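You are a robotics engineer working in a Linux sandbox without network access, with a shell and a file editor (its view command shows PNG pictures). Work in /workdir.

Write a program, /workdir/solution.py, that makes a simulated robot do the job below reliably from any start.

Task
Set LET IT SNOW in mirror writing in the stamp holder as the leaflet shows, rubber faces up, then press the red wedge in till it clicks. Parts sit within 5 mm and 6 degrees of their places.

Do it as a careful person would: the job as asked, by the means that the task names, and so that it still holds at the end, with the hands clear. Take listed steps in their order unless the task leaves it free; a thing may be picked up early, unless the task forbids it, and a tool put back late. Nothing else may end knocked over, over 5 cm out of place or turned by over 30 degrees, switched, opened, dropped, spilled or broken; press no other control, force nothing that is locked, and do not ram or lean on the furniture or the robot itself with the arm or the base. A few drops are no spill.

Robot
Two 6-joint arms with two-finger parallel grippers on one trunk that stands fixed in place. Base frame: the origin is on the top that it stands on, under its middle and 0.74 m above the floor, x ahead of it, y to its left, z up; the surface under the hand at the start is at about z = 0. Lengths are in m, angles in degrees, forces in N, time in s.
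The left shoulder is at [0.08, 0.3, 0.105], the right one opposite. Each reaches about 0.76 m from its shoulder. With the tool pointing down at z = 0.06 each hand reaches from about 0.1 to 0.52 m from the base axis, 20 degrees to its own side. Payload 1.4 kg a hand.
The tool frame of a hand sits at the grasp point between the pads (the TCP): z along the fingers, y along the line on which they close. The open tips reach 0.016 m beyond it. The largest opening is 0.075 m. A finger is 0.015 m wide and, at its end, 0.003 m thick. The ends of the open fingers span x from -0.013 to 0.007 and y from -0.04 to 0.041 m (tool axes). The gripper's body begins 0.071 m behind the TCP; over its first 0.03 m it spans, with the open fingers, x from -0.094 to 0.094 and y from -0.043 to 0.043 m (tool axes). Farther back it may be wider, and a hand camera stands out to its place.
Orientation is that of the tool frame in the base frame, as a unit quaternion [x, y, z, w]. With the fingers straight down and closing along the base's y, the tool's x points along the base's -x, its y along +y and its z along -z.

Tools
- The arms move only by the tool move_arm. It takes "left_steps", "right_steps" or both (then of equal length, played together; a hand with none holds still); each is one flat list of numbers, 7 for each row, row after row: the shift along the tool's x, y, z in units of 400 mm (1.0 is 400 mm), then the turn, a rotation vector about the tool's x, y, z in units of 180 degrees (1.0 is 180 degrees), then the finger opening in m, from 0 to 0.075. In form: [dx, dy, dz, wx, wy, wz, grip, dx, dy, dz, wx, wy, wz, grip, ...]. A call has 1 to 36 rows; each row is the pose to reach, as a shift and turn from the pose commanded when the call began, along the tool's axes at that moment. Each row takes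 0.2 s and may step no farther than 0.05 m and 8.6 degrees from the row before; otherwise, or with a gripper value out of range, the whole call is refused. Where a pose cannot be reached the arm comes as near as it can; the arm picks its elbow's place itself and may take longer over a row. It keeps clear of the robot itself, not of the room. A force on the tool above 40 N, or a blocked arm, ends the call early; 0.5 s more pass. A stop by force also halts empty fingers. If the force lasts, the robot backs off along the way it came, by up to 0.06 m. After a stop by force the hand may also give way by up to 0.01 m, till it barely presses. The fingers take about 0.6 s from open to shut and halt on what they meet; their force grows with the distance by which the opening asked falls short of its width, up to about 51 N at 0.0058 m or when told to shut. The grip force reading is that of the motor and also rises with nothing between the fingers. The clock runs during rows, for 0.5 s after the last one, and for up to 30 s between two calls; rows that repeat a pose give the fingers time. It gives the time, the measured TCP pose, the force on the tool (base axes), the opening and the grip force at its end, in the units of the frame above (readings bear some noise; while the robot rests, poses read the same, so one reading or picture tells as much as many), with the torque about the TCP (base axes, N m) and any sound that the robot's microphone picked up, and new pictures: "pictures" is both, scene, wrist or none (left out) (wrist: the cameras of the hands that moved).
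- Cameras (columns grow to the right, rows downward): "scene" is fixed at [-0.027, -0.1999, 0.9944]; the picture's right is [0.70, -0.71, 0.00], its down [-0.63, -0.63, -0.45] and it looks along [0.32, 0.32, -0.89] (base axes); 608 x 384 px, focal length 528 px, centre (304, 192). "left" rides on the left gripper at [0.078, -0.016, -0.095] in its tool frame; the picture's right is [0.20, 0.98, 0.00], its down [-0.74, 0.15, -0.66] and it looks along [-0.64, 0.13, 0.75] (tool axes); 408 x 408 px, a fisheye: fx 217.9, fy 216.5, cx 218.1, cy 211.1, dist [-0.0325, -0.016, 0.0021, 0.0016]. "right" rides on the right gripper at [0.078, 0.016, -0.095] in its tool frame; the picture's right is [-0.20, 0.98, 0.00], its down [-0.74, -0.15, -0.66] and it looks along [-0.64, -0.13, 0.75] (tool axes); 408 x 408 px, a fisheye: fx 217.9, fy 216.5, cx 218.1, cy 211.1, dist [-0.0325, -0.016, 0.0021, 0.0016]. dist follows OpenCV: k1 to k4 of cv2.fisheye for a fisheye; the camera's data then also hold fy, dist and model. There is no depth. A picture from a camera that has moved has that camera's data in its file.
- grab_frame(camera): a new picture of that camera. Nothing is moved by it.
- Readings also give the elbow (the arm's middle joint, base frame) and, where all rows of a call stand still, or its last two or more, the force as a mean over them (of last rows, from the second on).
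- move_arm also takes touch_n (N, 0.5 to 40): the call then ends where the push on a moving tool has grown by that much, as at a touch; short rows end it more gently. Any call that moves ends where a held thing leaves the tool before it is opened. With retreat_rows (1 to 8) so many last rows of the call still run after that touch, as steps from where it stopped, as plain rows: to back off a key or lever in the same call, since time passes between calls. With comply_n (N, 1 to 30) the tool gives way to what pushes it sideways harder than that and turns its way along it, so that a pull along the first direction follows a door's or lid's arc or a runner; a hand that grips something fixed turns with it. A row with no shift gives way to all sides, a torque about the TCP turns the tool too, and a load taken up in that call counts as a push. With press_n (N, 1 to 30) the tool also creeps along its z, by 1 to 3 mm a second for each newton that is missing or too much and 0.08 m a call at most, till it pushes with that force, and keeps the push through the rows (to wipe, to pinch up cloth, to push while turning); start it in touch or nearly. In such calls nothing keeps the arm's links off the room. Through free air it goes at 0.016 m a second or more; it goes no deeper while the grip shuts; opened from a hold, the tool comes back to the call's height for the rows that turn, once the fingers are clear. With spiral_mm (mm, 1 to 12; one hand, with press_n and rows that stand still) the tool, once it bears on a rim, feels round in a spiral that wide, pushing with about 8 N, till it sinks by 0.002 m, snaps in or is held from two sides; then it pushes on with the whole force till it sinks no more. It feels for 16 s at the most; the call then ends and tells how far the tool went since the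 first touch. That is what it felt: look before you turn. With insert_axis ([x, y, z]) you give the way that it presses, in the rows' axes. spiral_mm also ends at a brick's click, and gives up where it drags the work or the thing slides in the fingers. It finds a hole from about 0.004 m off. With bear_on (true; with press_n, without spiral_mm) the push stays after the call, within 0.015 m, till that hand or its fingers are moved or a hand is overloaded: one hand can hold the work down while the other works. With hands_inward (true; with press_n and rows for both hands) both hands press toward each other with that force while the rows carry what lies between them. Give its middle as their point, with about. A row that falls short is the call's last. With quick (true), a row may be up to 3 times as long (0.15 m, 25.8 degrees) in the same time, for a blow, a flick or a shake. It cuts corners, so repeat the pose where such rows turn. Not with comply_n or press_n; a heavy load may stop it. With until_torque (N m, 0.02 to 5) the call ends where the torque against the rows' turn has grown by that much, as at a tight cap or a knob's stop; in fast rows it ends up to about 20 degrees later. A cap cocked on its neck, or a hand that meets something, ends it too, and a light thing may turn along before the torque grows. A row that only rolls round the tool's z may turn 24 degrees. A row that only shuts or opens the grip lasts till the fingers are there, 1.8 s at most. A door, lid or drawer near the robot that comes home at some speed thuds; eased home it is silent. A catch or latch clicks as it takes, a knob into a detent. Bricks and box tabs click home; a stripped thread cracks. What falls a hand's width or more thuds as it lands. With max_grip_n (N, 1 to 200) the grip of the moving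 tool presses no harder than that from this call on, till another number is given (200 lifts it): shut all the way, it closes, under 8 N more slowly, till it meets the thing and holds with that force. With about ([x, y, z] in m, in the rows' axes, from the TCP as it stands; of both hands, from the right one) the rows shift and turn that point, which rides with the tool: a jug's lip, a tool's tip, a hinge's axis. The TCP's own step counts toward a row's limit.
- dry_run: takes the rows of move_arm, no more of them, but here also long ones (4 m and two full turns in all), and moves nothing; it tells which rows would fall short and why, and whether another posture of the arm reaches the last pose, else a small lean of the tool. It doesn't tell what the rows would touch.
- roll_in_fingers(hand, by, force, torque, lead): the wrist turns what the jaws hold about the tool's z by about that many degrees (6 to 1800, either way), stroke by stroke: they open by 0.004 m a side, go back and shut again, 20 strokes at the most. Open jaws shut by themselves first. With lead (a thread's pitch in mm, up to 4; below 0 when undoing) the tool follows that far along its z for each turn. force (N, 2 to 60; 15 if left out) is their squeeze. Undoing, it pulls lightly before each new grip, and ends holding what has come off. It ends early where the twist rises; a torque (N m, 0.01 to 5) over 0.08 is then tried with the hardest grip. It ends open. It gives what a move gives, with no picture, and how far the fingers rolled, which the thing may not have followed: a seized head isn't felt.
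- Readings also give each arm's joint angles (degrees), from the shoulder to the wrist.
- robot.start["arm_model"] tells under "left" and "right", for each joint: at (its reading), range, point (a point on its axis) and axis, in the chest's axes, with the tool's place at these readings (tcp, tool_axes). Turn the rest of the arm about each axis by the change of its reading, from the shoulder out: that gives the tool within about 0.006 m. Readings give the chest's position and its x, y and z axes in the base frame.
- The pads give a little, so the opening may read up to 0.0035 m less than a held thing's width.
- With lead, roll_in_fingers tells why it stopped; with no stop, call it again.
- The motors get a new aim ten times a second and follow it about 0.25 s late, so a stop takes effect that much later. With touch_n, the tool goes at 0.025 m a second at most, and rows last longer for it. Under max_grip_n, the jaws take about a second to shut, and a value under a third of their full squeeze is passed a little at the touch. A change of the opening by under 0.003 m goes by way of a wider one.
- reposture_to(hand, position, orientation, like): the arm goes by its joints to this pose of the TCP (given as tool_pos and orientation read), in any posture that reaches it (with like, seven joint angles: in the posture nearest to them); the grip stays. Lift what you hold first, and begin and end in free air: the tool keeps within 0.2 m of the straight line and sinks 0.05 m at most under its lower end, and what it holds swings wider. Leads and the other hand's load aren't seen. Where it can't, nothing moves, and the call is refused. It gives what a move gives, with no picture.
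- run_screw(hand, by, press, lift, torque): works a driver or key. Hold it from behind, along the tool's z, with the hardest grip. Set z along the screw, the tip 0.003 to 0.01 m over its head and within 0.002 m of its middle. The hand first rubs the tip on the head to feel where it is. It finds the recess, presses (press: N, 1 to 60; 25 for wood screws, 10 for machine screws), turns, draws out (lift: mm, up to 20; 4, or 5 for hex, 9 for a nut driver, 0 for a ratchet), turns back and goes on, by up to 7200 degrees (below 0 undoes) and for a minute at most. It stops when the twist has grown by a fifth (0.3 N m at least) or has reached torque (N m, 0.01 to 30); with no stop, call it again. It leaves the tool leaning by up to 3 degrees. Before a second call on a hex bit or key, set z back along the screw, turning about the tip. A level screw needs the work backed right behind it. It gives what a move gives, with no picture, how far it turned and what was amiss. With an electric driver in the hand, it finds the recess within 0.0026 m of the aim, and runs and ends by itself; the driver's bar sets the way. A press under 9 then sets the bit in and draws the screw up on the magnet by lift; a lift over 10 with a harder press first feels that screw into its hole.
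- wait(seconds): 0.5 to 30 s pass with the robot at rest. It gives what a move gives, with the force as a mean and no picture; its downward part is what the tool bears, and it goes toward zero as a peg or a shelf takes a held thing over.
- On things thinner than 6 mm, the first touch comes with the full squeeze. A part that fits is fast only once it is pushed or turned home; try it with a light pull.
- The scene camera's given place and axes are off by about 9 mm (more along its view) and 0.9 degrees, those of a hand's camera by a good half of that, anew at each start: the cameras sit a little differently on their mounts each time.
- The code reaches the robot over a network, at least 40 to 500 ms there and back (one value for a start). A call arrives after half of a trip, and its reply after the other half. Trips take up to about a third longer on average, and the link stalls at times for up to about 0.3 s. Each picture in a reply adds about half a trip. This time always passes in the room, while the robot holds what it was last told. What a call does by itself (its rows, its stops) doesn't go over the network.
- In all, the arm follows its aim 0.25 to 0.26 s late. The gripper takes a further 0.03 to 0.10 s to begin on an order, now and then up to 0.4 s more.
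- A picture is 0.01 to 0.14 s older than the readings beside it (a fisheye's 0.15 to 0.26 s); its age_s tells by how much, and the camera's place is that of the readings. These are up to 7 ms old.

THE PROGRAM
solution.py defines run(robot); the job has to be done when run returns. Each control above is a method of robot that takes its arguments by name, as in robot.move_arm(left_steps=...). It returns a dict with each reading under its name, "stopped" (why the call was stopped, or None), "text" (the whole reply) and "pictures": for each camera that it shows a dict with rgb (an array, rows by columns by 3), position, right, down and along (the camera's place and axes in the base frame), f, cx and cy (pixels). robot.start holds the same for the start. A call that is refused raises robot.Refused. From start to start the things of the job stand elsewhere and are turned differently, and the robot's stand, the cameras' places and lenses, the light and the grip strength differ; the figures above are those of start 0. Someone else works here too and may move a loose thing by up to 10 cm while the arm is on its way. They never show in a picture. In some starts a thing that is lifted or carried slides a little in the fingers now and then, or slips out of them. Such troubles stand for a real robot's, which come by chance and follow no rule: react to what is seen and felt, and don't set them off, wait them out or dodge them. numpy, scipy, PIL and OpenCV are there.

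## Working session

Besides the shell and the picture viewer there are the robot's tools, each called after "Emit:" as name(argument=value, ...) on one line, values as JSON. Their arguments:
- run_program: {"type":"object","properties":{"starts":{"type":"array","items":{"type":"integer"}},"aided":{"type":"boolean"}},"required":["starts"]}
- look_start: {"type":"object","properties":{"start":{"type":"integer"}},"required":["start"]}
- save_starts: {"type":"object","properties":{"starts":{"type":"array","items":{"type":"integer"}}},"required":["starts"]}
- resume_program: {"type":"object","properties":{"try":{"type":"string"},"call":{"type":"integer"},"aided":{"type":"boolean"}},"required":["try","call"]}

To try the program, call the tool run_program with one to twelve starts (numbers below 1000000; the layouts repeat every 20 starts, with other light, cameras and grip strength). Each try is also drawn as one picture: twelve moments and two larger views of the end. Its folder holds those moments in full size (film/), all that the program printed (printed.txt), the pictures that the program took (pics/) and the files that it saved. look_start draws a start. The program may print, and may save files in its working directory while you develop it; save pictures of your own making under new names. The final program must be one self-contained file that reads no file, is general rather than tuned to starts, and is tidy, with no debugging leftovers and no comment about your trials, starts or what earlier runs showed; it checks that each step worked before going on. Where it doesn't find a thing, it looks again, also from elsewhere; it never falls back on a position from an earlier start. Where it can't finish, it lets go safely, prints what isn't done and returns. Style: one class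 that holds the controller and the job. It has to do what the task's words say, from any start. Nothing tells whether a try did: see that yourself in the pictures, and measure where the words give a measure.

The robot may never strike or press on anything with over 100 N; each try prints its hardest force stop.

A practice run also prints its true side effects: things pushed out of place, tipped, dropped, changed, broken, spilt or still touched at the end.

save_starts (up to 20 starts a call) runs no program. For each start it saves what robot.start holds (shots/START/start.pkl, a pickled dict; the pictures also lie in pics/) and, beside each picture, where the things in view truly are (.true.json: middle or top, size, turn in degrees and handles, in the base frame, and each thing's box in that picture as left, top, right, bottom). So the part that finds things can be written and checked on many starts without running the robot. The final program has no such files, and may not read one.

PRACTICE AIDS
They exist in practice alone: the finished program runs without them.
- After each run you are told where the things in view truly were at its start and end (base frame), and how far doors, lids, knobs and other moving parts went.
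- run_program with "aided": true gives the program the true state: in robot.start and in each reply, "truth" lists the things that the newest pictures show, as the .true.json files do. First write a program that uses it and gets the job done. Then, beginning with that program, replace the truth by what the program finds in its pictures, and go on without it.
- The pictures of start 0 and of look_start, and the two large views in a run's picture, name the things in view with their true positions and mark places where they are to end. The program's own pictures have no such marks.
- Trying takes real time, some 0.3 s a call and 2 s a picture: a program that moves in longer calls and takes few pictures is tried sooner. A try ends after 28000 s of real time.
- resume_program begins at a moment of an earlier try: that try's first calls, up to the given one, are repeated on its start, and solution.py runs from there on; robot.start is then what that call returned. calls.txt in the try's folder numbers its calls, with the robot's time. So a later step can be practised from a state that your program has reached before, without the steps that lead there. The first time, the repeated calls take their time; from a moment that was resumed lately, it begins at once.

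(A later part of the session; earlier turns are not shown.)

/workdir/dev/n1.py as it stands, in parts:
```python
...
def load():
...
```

Emit:
run_program(starts=[53010,53120,53236,53349,53462,53585,53607,53713,53838,53944,54051,54166])

```text
start 53010: the program ran to its end; ended at 1100 s after 443 calls; force stops 0; side effects: none; picture: runs/062_start53010/film.png
truly, at the start (base frame, m): stamp holder middle [0.21, 0.02, 0.021], turned -90.0 degrees; letter w stamp middle [0.416, -0.255, 0.024], turned 41.0 degrees; letter o stamp middle [0.365, 0.063, 0.024], turned -47.0 degrees; letter n stamp middle [0.253, -0.247, 0.024], turned -17.0 degrees; letter s stamp middle [0.341, 0.021, 0.024], turned 74.0 degrees; snowflake stamp middle [0.364, 0.269, 0.024], turned 13.0 degrees; letter t stamp middle [0.402, 0.137, 0.024], turned 10.0 degrees; letter i stamp middle [0.125, -0.079, 0.024], turned -121.0 degrees; snowflake stamp middle [0.327, 0.294, 0.024], turned 87.0 degrees; letter t stamp middle [0.278, -0.066, 0.024], turned 66.0 degrees; letter e stamp middle [0.319, -0.099, 0.024], turned 82.0 degrees; letter l stamp middle [0.136, -0.157, 0.024], turned 122.0 degrees; locking wedge middle [0.126, 0.037, 0.025], turned 123.0 degrees; letter h stamp middle [0.365, 0.23, 0.024], turned -90.0 degrees; greeting stamp leaflet middle [0.537, 0.02, 0.133], turned -90.0 degrees; letter a stamp middle [0.295, 0.02, 0.024], turned -90.0 degrees
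truly, at the end (base frame, m): stamp holder middle [0.21, 0.02, 0.021], turned -90.0 degrees; letter o stamp middle [0.21, 0.11, 0.036], turned -90.0 degrees; letter n stamp middle [0.21, 0.09, 0.036], turned 90.0 degrees; letter s stamp middle [0.21, 0.07, 0.036], turned 90.0 degrees; snowflake stamp middle [0.21, 0.05, 0.036], turned -90.0 degrees; letter t stamp middle [0.21, -0.03, 0.036], turned -90.0 degrees; letter i stamp middle [0.21, 0.01, 0.036], turned -90.0 degrees; snowflake stamp middle [0.21, -0.01, 0.036], turned 90.0 degrees; letter t stamp middle [0.21, 0.03, 0.036], turned -90.0 degrees; letter e stamp middle [0.21, -0.05, 0.036], turned -90.0 degrees; letter l stamp middle [0.21, -0.07, 0.036], turned -91.0 degrees; locking wedge middle [0.21, -0.092, 0.037], turned 90.0 degrees; letter h stamp middle [0.365, 0.23, 0.024], turned -90.0 degrees; letter a stamp middle [0.295, 0.02, 0.024], turned -90.0 degrees
The stamp N has slipped out of the fingers.
Done: the line is set and the wedge has clicked.

start 53120: the program ran to its end; ended at 691 s after 304 calls; force stops 0; side effects: none; picture: runs/062_start53120/film.png
truly, at the start (base frame, m): stamp holder middle [0.161, 0.08, 0.019], turned 105.0 degrees; letter w stamp middle [0.402, 0.404, 0.024], turned 139.0 degrees; letter o stamp middle [0.243, 0.35, 0.024], turned 114.0 degrees; letter n stamp middle [0.453, -0.127, 0.024], turned 84.0 degrees; letter s stamp middle [0.428, 0.187, 0.024], turned 48.0 degrees; snowflake stamp middle [0.433, 0.136, 0.024], turned 119.0 degrees; letter t stamp middle [0.365, -0.109, 0.024], turned -121.0 degrees; letter i stamp middle [0.461, -0.065, 0.024], turned -53.0 degrees; snowflake stamp middle [0.338, 0.392, 0.024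], turned -103.0 degrees; letter t stamp middle [0.3, -0.001, 0.024], turned -124.0 degrees; letter e stamp middle [0.274, 0.068, 0.024], turned 100.0 degrees; letter l stamp middle [0.291, 0.286, 0.024], turned -57.0 degrees; locking wedge middle [0.331, 0.065, 0.025], turned 146.0 degrees; letter h stamp middle [0.407, 0.352, 0.024], turned -89.0 degrees; letter a stamp middle [0.341, 0.14, 0.024], turned -89.0 degrees; blue project board middle [0.316, 0.14, 0.009], turned -89.0 degrees
truly, at the end (base frame, m): stamp holder middle [0.161, 0.08, 0.019], turned 105.0 degrees; letter w stamp middle [0.186, -0.026, 0.038], turned 105.0 degrees; letter o stamp middle [0.181, -0.007, 0.037], turned 105.0 degrees; letter n stamp middle [0.176, 0.013, 0.037], turned 105.0 degrees; letter s stamp middle [0.171, 0.032, 0.036], turned -75.0 degrees; snowflake stamp middle [0.166, 0.051, 0.035], turned 105.0 degrees; letter t stamp middle [0.146, 0.129, 0.032], turned 104.0 degrees; letter i stamp middle [0.156, 0.09, 0.034], turned -76.0 degrees; snowflake stamp middle [0.151, 0.109, 0.033], turned 104.0 degrees; letter t stamp middle [0.161, 0.071, 0.035], turned 104.0 degrees; letter e stamp middle [0.141, 0.148, 0.032], turned 104.0 degrees; letter l stamp middle [0.136, 0.168, 0.031], turned 104.0 degrees; locking wedge middle [0.131, 0.188, 0.031], turned -76.0 degrees; letter h stamp middle [0.407, 0.351, 0.024], turned -89.0 degrees; letter a stamp middle [0.341, 0.14, 0.024], turned -89.0 degrees; blue project board middle [0.316, 0.14, 0.009], turned -89.0 degrees
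Done: the line is set and the wedge has clicked.

start 53236: the program ran to its end; ended at 743 s after 338 calls; force stops 0; side effects: none; picture: runs/062_start53236/film.png
truly, at the start (base frame, m): stamp holder middle [0.198, 0.124, 0.02], turned 59.0 degrees; letter w stamp middle [0.293, -0.092, 0.024], turned 157.0 degrees; letter o stamp middle [0.403, 0.389, 0.024], turned -127.0 degrees; letter n stamp middle [0.385, -0.078, 0.024], turned 96.0 degrees; letter s stamp middle [0.557, -0.123, 0.015], turned -101.0 degrees; snowflake stamp middle [0.388, 0.077, 0.024], turned 46.0 degrees; letter t stamp middle [0.404, 0.012, 0.024], turned 20.0 degrees; letter i stamp middle [0.45, -0.167, 0.024], turned 124.0 degrees; snowflake stamp middle [0.312, 0.287, 0.024], turned -86.0 degrees; letter t stamp middle [0.344, -0.143, 0.024], turned -173.0 degrees; letter e stamp middle [0.416, 0.174, 0.024], turned 18.0 degrees; letter l stamp middle [0.461, -0.077, 0.024], turned 180.0 degrees; locking wedge middle [0.291, -0.141, 0.025], turned 7.0 degrees; letter h stamp middle [0.408, 0.324, 0.024], turned -89.0 degrees; letter a stamp middle [0.341, 0.113, 0.024], turned -89.0 degrees; blue project board middle [0.316, 0.112, 0.009], turned -89.0 degrees
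truly, at the end (base frame, m): stamp holder middle [0.197, 0.124, 0.02], turned 59.0 degrees; letter w stamp middle [0.14, 0.03, 0.033], turned 59.0 degrees; letter o stamp middle [0.15, 0.047, 0.034], turned 59.0 degrees; letter n stamp middle [0.161, 0.064, 0.034], turned 59.0 degrees; letter s stamp middle [0.171, 0.081, 0.034], turned 59.0 degrees; snowflake stamp middle [0.181, 0.099, 0.034], turned 59.0 degrees; letter t stamp middle [0.192, 0.116, 0.035], turned 59.0 degrees; letter i stamp middle [0.202, 0.133, 0.035], turned -121.0 degrees; snowflake stamp middle [0.212, 0.15, 0.035], turned 59.0 degrees; letter t stamp middle [0.223, 0.167, 0.036], turned 59.0 degrees; letter e stamp middle [0.233, 0.184, 0.036], turned 59.0 degrees; letter l stamp middle [0.243, 0.201, 0.036], turned 59.0 degrees; locking wedge middle [0.255, 0.22, 0.038], turned -122.0 degrees; letter h stamp middle [0.408, 0.323, 0.024], turned -89.0 degrees; letter a stamp middle [0.341, 0.113, 0.024], turned -89.0 degrees; blue project board middle [0.316, 0.112, 0.009], turned -89.0 degrees
Done: the line is set and the wedge has clicked.

start 53349: the program ran to its end; ended at 762 s after 358 calls; force stops 0; side effects: none; picture: runs/062_start53349/film.png
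truly, at the start (base frame, m): stamp holder middle [0.251, 0.146, 0.019], turned -9.0 degrees; letter w stamp middle [0.471, 0.069, 0.024], turned 30.0 degrees; letter o stamp middle [0.348, -0.136, 0.024], turned -6.0 degrees; letter n stamp middle [0.435, -0.258, 0.015], turned 47.0 degrees; letter s stamp middle [0.236, -0.143, 0.024], turned 70.0 degrees; snowflake stamp middle [0.297, 0.232, 0.024], turned -88.0 degrees; letter t stamp middle [0.358, -0.075, 0.024], turned 10.0 degrees; letter i stamp middle [0.465, 0.178, 0.024], turned -133.0 degrees; snowflake stamp middle [0.304, 0.284, 0.024], turned 175.0 degrees; letter t stamp middle [0.414, -0.127, 0.024], turned -122.0 degrees; letter e stamp middle [0.292, -0.099, 0.024], turned -79.0 degrees; letter l stamp middle [0.227, 0.063, 0.024], turned -133.0 degrees; locking wedge middle [0.464, -0.13, 0.025], turned -78.0 degrees; letter h stamp middle [0.465, 0.28, 0.024], turned -90.0 degrees; letter a stamp middle [0.395, 0.07, 0.024], turned -90.0 degrees; blue project board middle [0.37, 0.07, 0.009], turned -90.0 degrees
truly, at the end (base frame, m): stamp holder middle [0.25, 0.146, 0.019], turned -9.0 degrees; letter w stamp middle [0.142, 0.164, 0.033], turned -9.0 degrees; letter o stamp middle [0.161, 0.161, 0.033], turned -9.0 degrees; letter n stamp middle [0.181, 0.157, 0.033], turned 171.0 degrees; letter s stamp middle [0.201, 0.154, 0.034], turned 171.0 degrees; snowflake stamp middle [0.221, 0.151, 0.034], turned -9.0 degrees; letter t stamp middle [0.24, 0.148, 0.034], turned -9.0 degrees; letter i stamp middle [0.26, 0.144, 0.035], turned 171.0 degrees; snowflake stamp middle [0.28, 0.141, 0.035], turned 171.0 degrees; letter t stamp middle [0.299, 0.138, 0.035], turned -9.0 degrees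; letter e stamp middle [0.319, 0.134, 0.035], turned -9.0 degrees; letter l stamp middle [0.339, 0.131, 0.036], turned -10.0 degrees; locking wedge middle [0.36, 0.128, 0.037], turned 171.0 degrees; letter h stamp middle [0.465, 0.28, 0.024], turned -90.0 degrees; blue project board middle [0.37, 0.07, 0.009], turned -90.0 degrees; letter a stamp middle [0.395, 0.07, 0.024], turned -90.0 degrees
Done: the line is set and the wedge has clicked.

start 53462: the program ran to its end; ended at 1005 s after 385 calls; force stops 0; side effects: none; picture: runs/062_start53462/film.png
truly, at the start (base frame, m): stamp holder middle [0.31, 0.02, 0.021], turned -90.0 degrees; letter w stamp middle [0.437, -0.081, 0.024], turned -109.0 degrees; letter o stamp middle [0.484, -0.168, 0.024], turned -144.0 degrees; letter n stamp middle [0.44, -0.025, 0.024], turned -95.0 degrees; letter s stamp middle [0.254, 0.023, 0.024], turned 96.0 degrees; snowflake stamp middle [0.347, 0.21, 0.024], turned 99.0 degrees; letter t stamp middle [0.451, 0.148, 0.024], turned -32.0 degrees; letter i stamp middle [0.342, -0.289, 0.024], turned 22.0 degrees; snowflake stamp middle [0.509, 0.129, 0.024], turned -108.0 degrees; letter t stamp middle [0.46, -0.225, 0.024], turned 14.0 degrees; letter e stamp middle [0.33, 0.276, 0.024], turned 91.0 degrees; letter l stamp middle [0.493, -0.269, 0.024], turned 124.0 degrees; locking wedge middle [0.269, -0.238, 0.025], turned -86.0 degrees; letter h stamp middle [0.465, 0.23, 0.024], turned -90.0 degrees; letter a stamp middle [0.395, 0.02, 0.024], turned -90.0 degrees; blue project board middle [0.37, 0.02, 0.009], turned -90.0 degrees
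truly, at the end (base frame, m): stamp holder middle [0.31, 0.02, 0.021], turned -90.0 degrees; letter w stamp middle [0.31, 0.13, 0.036], turned -90.0 degrees; letter o stamp middle [0.31, 0.11, 0.036], turned -90.0 degrees; letter n stamp middle [0.31, 0.09, 0.036], turned -90.0 degrees; letter s stamp middle [0.31, 0.07, 0.036], turned 90.0 degrees; snowflake stamp middle [0.31, -0.01, 0.036], turned 90.0 degrees; letter t stamp middle [0.31, 0.03, 0.036], turned -90.0 degrees; letter i stamp middle [0.31, 0.01, 0.036], turned 90.0 degrees; snowflake stamp middle [0.31, 0.05, 0.036], turned -90.0 degrees; letter t stamp middle [0.31, -0.03, 0.036], turned -90.0 degrees; letter e stamp middle [0.31, -0.05, 0.036], turned -90.0 degrees; letter l stamp middle [0.31, -0.07, 0.036], turned -90.0 degrees; locking wedge middle [0.31, -0.092, 0.037], turned -91.0 degrees; letter h stamp middle [0.465, 0.23, 0.024], turned -90.0 degrees
The stamp * has slipped out of the fingers.
Done: the line is set and the wedge has clicked.

start 53585: the program ran to its end; ended at 783 s after 353 calls; force stops 0; side effects: none; picture: runs/062_start53585/film.png
truly, at the start (base frame, m): stamp holder middle [0.31, 0.12, 0.021], turned -90.0 degrees; letter w stamp middle [0.329, 0.404, 0.024], turned -143.0 degrees; letter o stamp middle [0.511, -0.084, 0.024], turned 31.0 degrees; letter n stamp middle [0.414, -0.171, 0.024], turned 109.0 degrees; letter s stamp middle [0.412, 0.224, 0.024], turned -73.0 degrees; snowflake stamp middle [0.328, 0.349, 0.024], turned -46.0 degrees; letter t stamp middle [0.201, 0.014, 0.015], turned -132.0 degrees; letter i stamp middle [0.31, -0.152, 0.024], turned 9.0 degrees; snowflake stamp middle [0.491, 0.148, 0.024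], turned 175.0 degrees; letter t stamp middle [0.482, 0.026, 0.024], turned -148.0 degrees; letter e stamp middle [0.256, 0.03, 0.024], turned -15.0 degrees; letter l stamp middle [0.504, 0.213, 0.024], turned -26.0 degrees; locking wedge middle [0.481, 0.071, 0.025], turned 140.0 degrees; letter h stamp middle [0.465, 0.33, 0.024], turned -90.0 degrees; letter a stamp middle [0.395, 0.12, 0.024], turned -90.0 degrees; blue project board middle [0.37, 0.12, 0.009], turned -90.0 degrees
truly, at the end (base frame, m): stamp holder middle [0.31, 0.12, 0.021], turned -90.0 degrees; letter w stamp middle [0.31, 0.23, 0.036], turned -90.0 degrees; letter o stamp middle [0.31, 0.21, 0.036], turned -90.0 degrees; letter n stamp middle [0.31, 0.19, 0.036], turned 90.0 degrees; letter s stamp middle [0.31, 0.17, 0.036], turned -90.0 degrees; snowflake stamp middle [0.31, 0.09, 0.036], turned -90.0 degrees; letter t stamp middle [0.31, 0.13, 0.036], turned -90.0 degrees; letter i stamp middle [0.31, 0.11, 0.036], turned 90.0 degrees; snowflake stamp middle [0.31, 0.15, 0.036], turned 90.0 degrees; letter t stamp middle [0.31, 0.07, 0.036], turned -90.0 degrees; letter e stamp middle [0.31, 0.05, 0.036], turned -90.0 degrees; letter l stamp middle [0.31, 0.03, 0.036], turned -90.0 degrees; locking wedge middle [0.31, 0.008, 0.037], turned 90.0 degrees; letter h stamp middle [0.465, 0.33, 0.024], turned -90.0 degrees; blue project board middle [0.37, 0.12, 0.009], turned -90.0 degrees; letter a stamp middle [0.395, 0.12, 0.024], turned -90.0 degrees
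The stamp E has slipped out of the fingers.
Done: the line is set and the wedge has clicked.

start 53607: the program ran to its end; ended at 1110 s after 472 calls; force stops 0; side effects: none; picture: runs/062_start53607/film.png
truly, at the start (base frame, m): stamp holder middle [0.256, 0.3, 0.021], turned -71.0 degrees; letter w stamp middle [0.414, 0.205, 0.024], turned 83.0 degrees; letter o stamp middle [0.194, 0.068, 0.01], turned -71.0 degrees; letter n stamp middle [0.488, 0.278, 0.024], turned 130.0 degrees; letter s stamp middle [0.489, -0.111, 0.024], turned -76.0 degrees; snowflake stamp middle [0.493, 0.138, 0.024], turned 100.0 degrees; letter t stamp middle [0.373, -0.099, 0.024], turned 160.0 degrees; letter i stamp middle [0.312, -0.007, 0.024], turned 63.0 degrees; snowflake stamp middle [0.419, 0.118, 0.024], turned 56.0 degrees; letter t stamp middle [0.366, 0.1, 0.024], turned 19.0 degrees; letter e stamp middle [0.465, 0.424, 0.024], turned 149.0 degrees; letter l stamp middle [0.262, -0.014, 0.024], turned -99.0 degrees; locking wedge middle [0.207, -0.159, 0.016], turned -21.0 degrees; letter h stamp middle [0.465, 0.38, 0.024], turned -90.0 degrees; letter a stamp middle [0.395, 0.17, 0.024], turned -90.0 degrees; blue project board middle [0.37, 0.17, 0.009], turned -90.0 degrees
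truly, at the end (base frame, m): stamp holder middle [0.256, 0.3, 0.021], turned -71.0 degrees; letter w stamp middle [0.221, 0.404, 0.036], turned -71.0 degrees; letter o stamp middle [0.227, 0.385, 0.036], turned -71.0 degrees; letter n stamp middle [0.234, 0.366, 0.036], turned 109.0 degrees; letter s stamp middle [0.24, 0.348, 0.036], turned -71.0 degrees; snowflake stamp middle [0.266, 0.272, 0.036], turned 109.0 degrees; letter t stamp middle [0.272, 0.253, 0.036], turned -71.0 degrees; letter i stamp middle [0.259, 0.291, 0.036], turned 109.0 degrees; snowflake stamp middle [0.247, 0.329, 0.036], turned 109.0 degrees; letter t stamp middle [0.253, 0.31, 0.036], turned -71.0 degrees; letter e stamp middle [0.278, 0.234, 0.036], turned -71.0 degrees; letter l stamp middle [0.285, 0.215, 0.036], turned -71.0 degrees; locking wedge middle [0.292, 0.194, 0.037], turned 109.0 degrees; letter h stamp middle [0.465, 0.38, 0.024], turned -90.0 degrees; blue project board middle [0.37, 0.17, 0.009], turned -90.0 degrees; letter a stamp middle [0.395, 0.17, 0.024], turned -90.0 degrees
Done: the line is set and the wedge has clicked.

start 53713: the program ran to its end; ended at 686 s after 333 calls; force stops 0; side effects: none; picture: runs/062_start53713/film.png
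truly, at the start (base frame, m): stamp holder middle [0.276, 0.105, 0.021], turned -95.0 degrees; letter w stamp middle [0.433, -0.1, 0.024], turned 134.0 degrees; letter o stamp middle [0.455, 0.037, 0.024], turned -35.0 degrees; letter n stamp middle [0.359, 0.197, 0.024], turned 163.0 degrees; letter s stamp middle [0.207, -0.138, 0.024], turned -94.0 degrees; snowflake stamp middle [0.393, 0.255, 0.024], turned 14.0 degrees; letter t stamp middle [0.285, 0.359, 0.024], turned 166.0 degrees; letter i stamp middle [0.437, 0.165, 0.024], turned -151.0 degrees; snowflake stamp middle [0.258, 0.308, 0.024], turned 29.0 degrees; letter t stamp middle [0.42, 0.106, 0.024], turned 69.0 degrees; letter e stamp middle [0.259, -0.059, 0.024], turned -51.0 degrees; letter l stamp middle [0.334, -0.155, 0.024], turned 145.0 degrees; locking wedge middle [0.432, -0.164, 0.025], turned 110.0 degrees; letter h stamp middle [0.415, 0.33, 0.024], turned -90.0 degrees; letter a stamp middle [0.345, 0.12, 0.024], turned -90.0 degrees; blue project board middle [0.32, 0.12, 0.009], turned -90.0 degrees
truly, at the end (base frame, m): stamp holder middle [0.276, 0.105, 0.021], turned -95.0 degrees; letter w stamp middle [0.285, 0.215, 0.036], turned -95.0 degrees; letter o stamp middle [0.284, 0.195, 0.036], turned -95.0 degrees; letter n stamp middle [0.282, 0.175, 0.036], turned 85.0 degrees; letter s stamp middle [0.28, 0.155, 0.036], turned -95.0 degrees; snowflake stamp middle [0.279, 0.135, 0.036], turned -95.0 degrees; letter t stamp middle [0.272, 0.055, 0.036], turned -95.0 degrees; letter i stamp middle [0.275, 0.095, 0.036], turned 85.0 degrees; snowflake stamp middle [0.274, 0.075, 0.036], turned -95.0 degrees; letter t stamp middle [0.277, 0.115, 0.036], turned -95.0 degrees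; letter e stamp middle [0.27, 0.035, 0.036], turned -95.0 degrees; letter l stamp middle [0.269, 0.015, 0.036], turned -95.0 degrees; locking wedge middle [0.267, -0.006, 0.037], turned 85.0 degrees; letter h stamp middle [0.415, 0.33, 0.024], turned -90.0 degrees; letter a stamp middle [0.345, 0.12, 0.024], turned -90.0 degrees; blue project board middle [0.32, 0.12, 0.009], turned -90.0 degrees
Done: the line is set and the wedge has clicked.

start 53838: the program ran to its end; ended at 919 s after 388 calls; force stops 0; side effects: none; picture: runs/062_start53838/film.png
truly, at the start (base frame, m): stamp holder middle [0.257, 0.232, 0.021], turned -89.0 degrees; letter w stamp middle [0.249, 0.06, 0.024], turned 7.0 degrees; letter o stamp middle [0.288, 0.427, 0.024], turned 46.0 degrees; letter n stamp middle [0.455, 0.43, 0.024], turned 152.0 degrees; letter s stamp middle [0.187, -0.037, 0.024], turned -143.0 degrees; snowflake stamp middle [0.317, 0.298, 0.024], turned 0.0 degrees; letter t stamp middle [0.397, 0.28, 0.024], turned -164.0 degrees; letter i stamp middle [0.446, 0.174, 0.024], turned 153.0 degrees; snowflake stamp middle [0.313, 0.352, 0.024], turned -39.0 degrees; letter t stamp middle [0.342, 0.017, 0.024], turned 48.0 degrees; letter e stamp middle [0.228, 0.431, 0.024], turned -97.0 degrees; letter l stamp middle [0.279, -0.022, 0.024], turned 103.0 degrees; locking wedge middle [0.461, -0.023, 0.025], turned -127.0 degrees; letter a stamp middle [0.342, 0.233, 0.024], turned -89.0 degrees; blue project board middle [0.317, 0.233, 0.009], turned -89.0 degrees; letter h stamp middle [0.409, 0.445, 0.024], turned -89.0 degrees
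truly, at the end (base frame, m): stamp holder middle [0.257, 0.232, 0.021], turned -89.0 degrees; letter w stamp middle [0.256, 0.342, 0.036], turned -89.0 degrees; letter o stamp middle [0.256, 0.322, 0.036], turned -89.0 degrees; letter n stamp middle [0.256, 0.302, 0.036], turned -89.0 degrees; letter s stamp middle [0.256, 0.282, 0.036], turned 91.0 degrees; snowflake stamp middle [0.257, 0.262, 0.036], turned -89.0 degrees; letter t stamp middle [0.257, 0.242, 0.036], turned -89.0 degrees; letter i stamp middle [0.257, 0.222, 0.036], turned 91.0 degrees; snowflake stamp middle [0.258, 0.202, 0.036], turned -89.0 degrees; letter t stamp middle [0.258, 0.182, 0.036], turned -89.0 degrees; letter e stamp middle [0.258, 0.162, 0.036], turned -89.0 degrees; letter l stamp middle [0.258, 0.142, 0.036], turned -89.0 degrees; locking wedge middle [0.259, 0.121, 0.037], turned -89.0 degrees; letter h stamp middle [0.409, 0.445, 0.024], turned -89.0 degrees; letter a stamp middle [0.342, 0.234, 0.024], turned -89.0 degrees; blue project board middle [0.317, 0.233, 0.009], turned -89.0 degrees
The stamp S has slipped out of the fingers.
Done: the line is set and the wedge has clicked.

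start 53944: the program ran to its end; ended at 1215 s after 458 calls; force stops 0; side effects: none; picture: runs/062_start53944/film.png
truly, at the start (base frame, m): stamp holder middle [0.312, 0.165, 0.021], turned -99.0 degrees; letter w stamp middle [0.283, -0.028, 0.024], turned -155.0 degrees; letter o stamp middle [0.426, 0.204, 0.024], turned -13.0 degrees; letter n stamp middle [0.258, -0.077, 0.024], turned -64.0 degrees; letter s stamp middle [0.304, -0.178, 0.024], turned -39.0 degrees; snowflake stamp middle [0.481, 0.127, 0.024], turned -174.0 degrees; letter t stamp middle [0.393, -0.19, 0.024], turned 174.0 degrees; letter i stamp middle [0.423, 0.251, 0.024], turned -176.0 degrees; snowflake stamp middle [0.498, 0.169, 0.024], turned 178.0 degrees; letter t stamp middle [0.42, -0.239, 0.024], turned -21.0 degrees; letter e stamp middle [0.186, 0.097, 0.012], turned 94.0 degrees; letter l stamp middle [0.489, 0.052, 0.024], turned -179.0 degrees; locking wedge middle [0.478, -0.075, 0.025], turned -128.0 degrees; letter h stamp middle [0.465, 0.28, 0.024], turned -90.0 degrees; letter a stamp middle [0.395, 0.07, 0.024], turned -90.0 degrees; blue project board middle [0.37, 0.07, 0.009], turned -90.0 degrees
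truly, at the end (base frame, m): stamp holder middle [0.312, 0.165, 0.021], turned -99.0 degrees; letter w stamp middle [0.33, 0.274, 0.036], turned -99.0 degrees; letter o stamp middle [0.327, 0.254, 0.036], turned -99.0 degrees; letter n stamp middle [0.323, 0.234, 0.036], turned -99.0 degrees; letter s stamp middle [0.32, 0.214, 0.036], turned 81.0 degrees; snowflake stamp middle [0.317, 0.195, 0.036], turned 81.0 degrees; letter t stamp middle [0.314, 0.175, 0.036], turned -99.0 degrees; letter i stamp middle [0.311, 0.155, 0.036], turned 81.0 degrees; snowflake stamp middle [0.308, 0.135, 0.036], turned 81.0 degrees; letter t stamp middle [0.304, 0.116, 0.036], turned -99.0 degrees; letter e stamp middle [0.301, 0.096, 0.036], turned -99.0 degrees; letter l stamp middle [0.298, 0.076, 0.036], turned -99.0 degrees; locking wedge middle [0.294, 0.055, 0.037], turned -100.0 degrees; letter h stamp middle [0.465, 0.28, 0.024], turned -90.0 degrees; blue project board middle [0.37, 0.07, 0.009], turned -90.0 degrees; letter a stamp middle [0.395, 0.07, 0.024], turned -90.0 degrees
Done: the line is set and the wedge has clicked.

start 54051: the program ran to its end; ended at 838 s after 382 calls; force stops 0; side effects: none; picture: runs/062_start54051/film.png
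truly, at the start (base frame, m): stamp holder middle [0.314, 0.025, 0.021], turned 86.0 degrees; letter w stamp middle [0.485, -0.041, 0.024], turned 177.0 degrees; letter o stamp middle [0.388, 0.254, 0.024], turned -38.0 degrees; letter n stamp middle [0.462, -0.176, 0.024], turned 108.0 degrees; letter s stamp middle [0.346, -0.224, 0.024], turned -177.0 degrees; snowflake stamp middle [0.325, 0.312, 0.024], turned 103.0 degrees; letter t stamp middle [0.228, 0.082, 0.024], turned -73.0 degrees; letter i stamp middle [0.203, -0.24, 0.015], turned -45.0 degrees; snowflake stamp middle [0.247, 0.022, 0.024], turned -101.0 degrees; letter t stamp middle [0.452, 0.078, 0.024], turned -32.0 degrees; letter e stamp middle [0.436, -0.039, 0.024], turned -176.0 degrees; letter l stamp middle [0.286, -0.164, 0.024], turned 26.0 degrees; locking wedge middle [0.417, -0.18, 0.025], turned 5.0 degrees; letter h stamp middle [0.465, 0.28, 0.024], turned -90.0 degrees; letter a stamp middle [0.395, 0.07, 0.024], turned -90.0 degrees; blue project board middle [0.37, 0.07, 0.009], turned -90.0 degrees
truly, at the end (base frame, m): stamp holder middle [0.314, 0.025, 0.021], turned 86.0 degrees; letter w stamp middle [0.307, -0.085, 0.036], turned 86.0 degrees; letter o stamp middle [0.308, -0.065, 0.036], turned -94.0 degrees; letter n stamp middle [0.309, -0.045, 0.036], turned 86.0 degrees; letter s stamp middle [0.311, -0.025, 0.036], turned -94.0 degrees; snowflake stamp middle [0.316, 0.055, 0.036], turned 86.0 degrees; letter t stamp middle [0.313, 0.015, 0.036], turned 86.0 degrees; letter i stamp middle [0.314, 0.035, 0.036], turned 86.0 degrees; snowflake stamp middle [0.312, -0.005, 0.036], turned -94.0 degrees; letter t stamp middle [0.317, 0.075, 0.036], turned 86.0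 degrees; letter e stamp middle [0.318, 0.095, 0.036], turned 86.0 degrees; letter l stamp middle [0.32, 0.115, 0.036], turned 86.0 degrees; locking wedge middle [0.321, 0.136, 0.037], turned 86.0 degrees; letter h stamp middle [0.465, 0.28, 0.024], turned -90.0 degrees; blue project board middle [0.37, 0.07, 0.009], turned -90.0 degrees; letter a stamp middle [0.395, 0.07, 0.024], turned -90.0 degrees
The stamp E has shifted in the fingers.
Done: the line is set and the wedge has clicked.

start 54166: the program ran to its end; ended at 711 s after 324 calls; force stops 0; side effects: none; picture: runs/062_start54166/film.png
truly, at the start (base frame, m): stamp holder middle [0.213, 0.039, 0.021], turned -72.0 degrees; letter w stamp middle [0.384, -0.005, 0.024], turned -40.0 degrees; letter o stamp middle [0.36, 0.272, 0.024], turned 103.0 degrees; letter n stamp middle [0.402, 0.175, 0.024], turned 161.0 degrees; letter s stamp middle [0.213, -0.154, 0.024], turned -22.0 degrees; snowflake stamp middle [0.43, 0.28, 0.024], turned -14.0 degrees; letter t stamp middle [0.4, -0.115, 0.024], turned -169.0 degrees; letter i stamp middle [0.162, -0.188, 0.024], turned 7.0 degrees; snowflake stamp middle [0.453, 0.031, 0.024], turned 123.0 degrees; letter t stamp middle [0.324, -0.229, 0.024], turned -47.0 degrees; letter e stamp middle [0.435, 0.136, 0.024], turned -89.0 degrees; letter l stamp middle [0.426, -0.183, 0.024], turned -72.0 degrees; locking wedge middle [0.312, -0.127, 0.025], turned -113.0 degrees; letter h stamp middle [0.415, 0.235, 0.024], turned -92.0 degrees; letter a stamp middle [0.339, 0.027, 0.024], turned -92.0 degrees; blue project board middle [0.314, 0.028, 0.009], turned -92.0 degrees
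truly, at the end (base frame, m): stamp holder middle [0.213, 0.039, 0.021], turned -72.0 degrees; letter w stamp middle [0.179, 0.143, 0.036], turned -72.0 degrees; letter o stamp middle [0.185, 0.124, 0.036], turned 108.0 degrees; letter n stamp middle [0.191, 0.105, 0.036], turned 108.0 degrees; letter s stamp middle [0.197, 0.086, 0.036], turned -72.0 degrees; snowflake stamp middle [0.222, 0.01, 0.036], turned -72.0 degrees; letter t stamp middle [0.21, 0.048, 0.036], turned -72.0 degrees; letter i stamp middle [0.216, 0.029, 0.036], turned 108.0 degrees; snowflake stamp middle [0.204, 0.067, 0.036], turned 108.0 degrees; letter t stamp middle [0.229, -0.009, 0.036], turned -72.0 degrees; letter e stamp middle [0.235, -0.028, 0.036], turned -72.0 degrees; letter l stamp middle [0.242, -0.047, 0.036], turned -72.0 degrees; locking wedge middle [0.248, -0.067, 0.037], turned 108.0 degrees; letter h stamp middle [0.415, 0.235, 0.024], turned -92.0 degrees
Done: the line is set and the wedge has clicked.
```

View /workdir/runs/062_start53010/film.png

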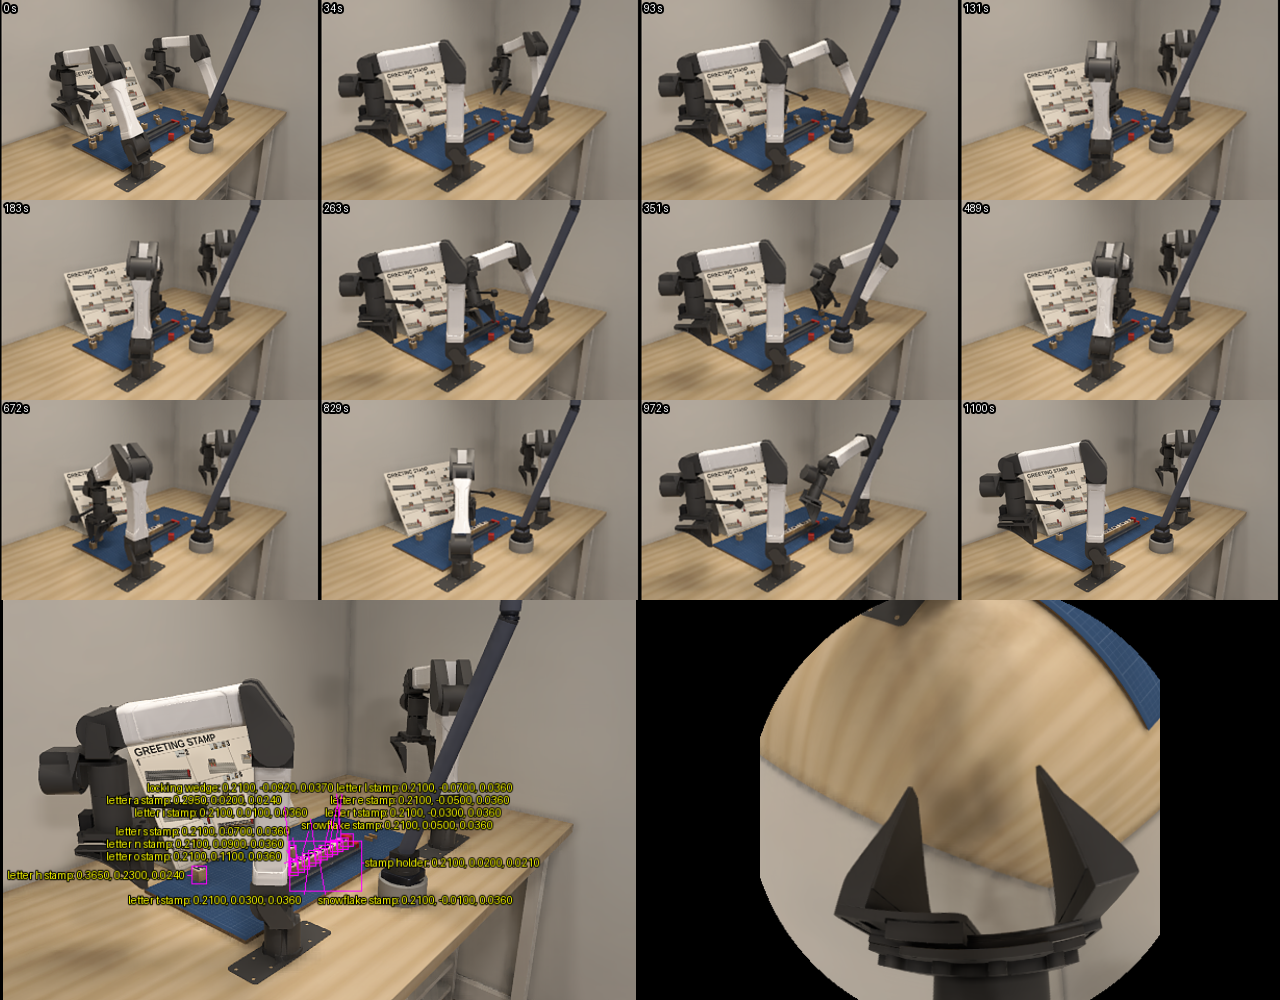

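```bash
cd /workdir; ls runs/062_start53010 runs/062_start53010/film; ls runs/062_start53010/pics | tail -8; cmp solution.py dev/final_062.py && echo same; for d in runs/062_start*; do echo "$d: $(tr '\n' '|' < $d/printed.txt)"; done
```

```text
runs/062_start53010:
calls.txt
film
film.png
pics
printed.txt
solution.py

runs/062_start53010/film:
00_0s.png
01_34s.png
02_93s.png
03_131s.png
04_183s.png
05_263s.png
06_351s.png
07_489s.png
08_672s.png
09_829s.png
10_972s.png
11_1100s.png
483_right.json
483_right.png
492_right.json
492_right.png
494_right.json
494_right.png
496_right.json
496_right.png
same
runs/062_start53010: The stamp N has slipped out of the fingers.|Done: the line is set and the wedge has clicked.|
runs/062_start53120: Done: the line is set and the wedge has clicked.|
runs/062_start53236: Done: the line is set and the wedge has clicked.|
runs/062_start53349: Done: the line is set and the wedge has clicked.|
runs/062_start53462: The stamp * has slipped out of the fingers.|Done: the line is set and the wedge has clicked.|
runs/062_start53585: The stamp E has slipped out of the fingers.|Done: the line is set and the wedge has clicked.|
runs/062_start53607: Done: the line is set and the wedge has clicked.|
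runs/062_start53713: Done: the line is set and the wedge has clicked.|
runs/062_start53838: The stamp S has slipped out of the fingers.|Done: the line is set and the wedge has clicked.|
runs/062_start53944: Done: the line is set and the wedge has clicked.|
runs/062_start54051: The stamp E has shifted in the fingers.|Done: the line is set and the wedge has clicked.|
runs/062_start54166: Done: the line is set and the wedge has clicked.|
```

```bash
cd /workdir; python - <<'EOF'
import glob,cv2,numpy as np,json
fs=sorted(glob.glob('runs/062_start53010/pics/*_right.png')+glob.glob('runs/062_start53010/pics/*_left.png'))[-14:]
c=np.array([.21,.13,.05]); rows=[]
for f in fs:
    j=json.load(open(f[:-4]+'.json')); d=c-np.array(j['position'])
    rows.append((np.linalg.norm(d), d@np.array(j['along'])/np.linalg.norm(d), f))
best=sorted([r for r in rows if r[1]>.6])[:2]; print(best)
cv2.imwrite('v/a.png',np.hstack([cv2.resize(cv2.imread(r[2]),None,fx=1.6,fy=1.6,interpolation=cv2.INTER_CUBIC) for r in best]))
EOF
```

```text
[(np.float64(0.16219192335008548), np.float64(0.9057319067788375), 'runs/062_start53010/pics/492_right.png'), (np.float64(0.17918350928587148), np.float64(0.9045887126889778), 'runs/062_start53010/pics/435_right.png')]
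```

View /workdir/v/a.png

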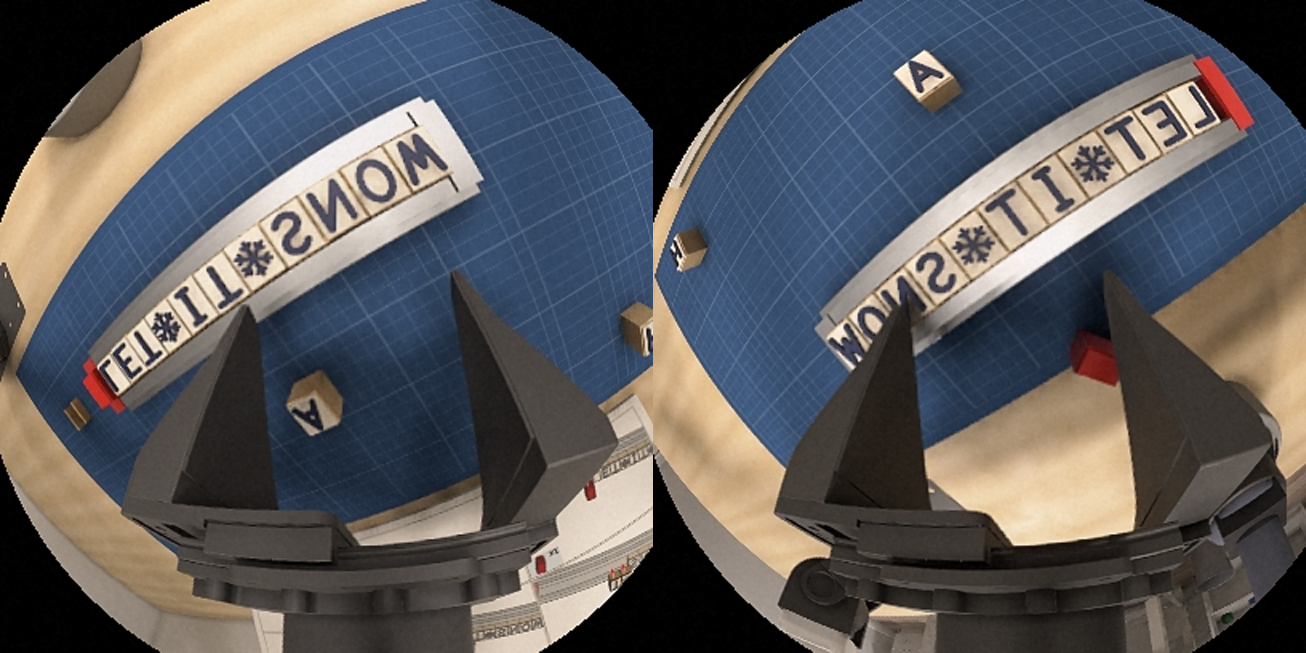

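```bash
cd /workdir; python - <<'EOF'
import numpy as np
D={
53010:"210 20 -90|o 210 110 -90|n 210 90 90|s 210 70 90|* 210 50 -90|t 210 -30 -90|i 210 10 -90|* 210 -10 90|t 210 30 -90|e 210 -50 -90|l 210 -70 -91|k 210 -92 90",
53120:"161 80 105|w 186 -26 105|o 181 -7 105|n 176 13 105|s 171 32 -75|* 166 51 105|t 146 129 104|i 156 90 -76|* 151 109 104|t 161 71 104|e 141 148 104|l 136 168 104|k 131 188 -76",
53236:"197 124 59|w 140 30 59|o 150 47 59|n 161 64 59|s 171 81 59|* 181 99 59|t 192 116 59|i 202 133 -121|* 212 150 59|t 223 167 59|e 233 184 59|l 243 201 59|k 255 220 -122",
53349:"250 146 -9|w 142 164 -9|o 161 161 -9|n 181 157 171|s 201 154 171|* 221 151 -9|t 240 148 -9|i 260 144 171|* 280 141 171|t 299 138 -9|e 319 134 -9|l 339 131 -10|k 360 128 171",
53462:"310 20 -90|w 310 130 -90|o 310 110 -90|n 310 90 -90|s 310 70 90|* 310 -10 90|t 310 30 -90|i 310 10 90|* 310 50 -90|t 310 -30 -90|e 310 -50 -90|l 310 -70 -90|k 310 -92 -91",
53585:"310 120 -90|w 310 230 -90|o 310 210 -90|n 310 190 90|s 310 170 -90|* 310 90 -90|t 310 130 -90|i 310 110 90|* 310 150 90|t 310 70 -90|e 310 50 -90|l 310 30 -90|k 310 8 90",
53607:"256 300 -71|w 221 404 -71|o 227 385 -71|n 234 366 109|s 240 348 -71|* 266 272 109|t 272 253 -71|i 259 291 109|* 247 329 109|t 253 310 -71|e 278 234 -71|l 285 215 -71|k 292 194 109",
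53713:"276 105 -95|w 285 215 -95|o 284 195 -95|n 282 175 85|s 280 155 -95|* 279 135 -95|t 272 55 -95|i 275 95 85|* 274 75 -95|t 277 115 -95|e 270 35 -95|l 269 15 -95|k 267 -6 85",
53838:"257 232 -89|w 256 342 -89|o 256 322 -89|n 256 302 -89|s 256 282 91|* 257 262 -89|t 257 242 -89|i 257 222 91|* 258 202 -89|t 258 182 -89|e 258 162 -89|l 258 142 -89|k 259 121 -89",
53944:"312 165 -99|w 330 274 -99|o 327 254 -99|n 323 234 -99|s 320 214 81|* 317 195 81|t 314 175 -99|i 311 155 81|* 308 135 81|t 304 116 -99|e 301 96 -99|l 298 76 -99|k 294 55 -100",
54051:"314 25 86|w 307 -85 86|o 308 -65 -94|n 309 -45 86|s 311 -25 -94|* 316 55 86|t 313 15 86|i 314 35 86|* 312 -5 -94|t 317 75 86|e 318 95 86|l 320 115 86|k 321 136 86",
54166:"213 39 -72|w 179 143 -72|o 185 124 108|n 191 105 108|s 197 86 -72|* 222 10 -72|t 210 48 -72|i 216 29 108|* 204 67 108|t 229 -9 -72|e 235 -28 -72|l 242 -47 -72|k 248 -67 108"}
slots=[(k,-110+20*i) for i,k in enumerate("wons*ti*tel")]+[('k',111.5)]
for s,t in D.items():
    h,*ps=t.split('|'); x,y,a=map(float,h.split()); u=np.array([np.cos(np.radians(a)),np.sin(np.radians(a))]); e=[];r=[];o=[]
    for p in ps:
        k,px,py,pa=p.split(); d=np.array([float(px)-x,float(py)-y]); o.append((d@u,k))
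        e.append(min(np.linalg.norm(d-u*c) for kk,c in slots if kk==k)); m=360 if k in 'wtel' else 180
        r.append(abs((float(pa)-a+m/2)%m-m/2))
    print(s,''.join(k for _,k in sorted(o)),round(max(e),1),'mm',max(r),'deg')
EOF
cmp solution.py runs/062_start53010/solution.py && echo "solution.py is the file that ran"
```

```text
53010 ons*ti*telk 0.5 mm 1.0 deg
53120 wons*ti*telk 3.5 mm 1.0 deg
53236 wons*ti*telk 0.9 mm 1.0 deg
53349 wons*ti*telk 1.1 mm 1.0 deg
53462 wons*ti*telk 0.5 mm 1.0 deg
53585 wons*ti*telk 0.5 mm 0.0 deg
53607 wons*ti*telk 1.0 mm 0.0 deg
53713 wons*ti*telk 0.9 mm 0.0 deg
53838 wons*ti*telk 0.9 mm 0.0 deg
53944 wons*ti*telk 0.9 mm 1.0 deg
54051 wons*ti*telk 0.9 mm 0.0 deg
54166 wons*ti*telk 1.3 mm 0.0 deg
solution.py is the file that ran
```

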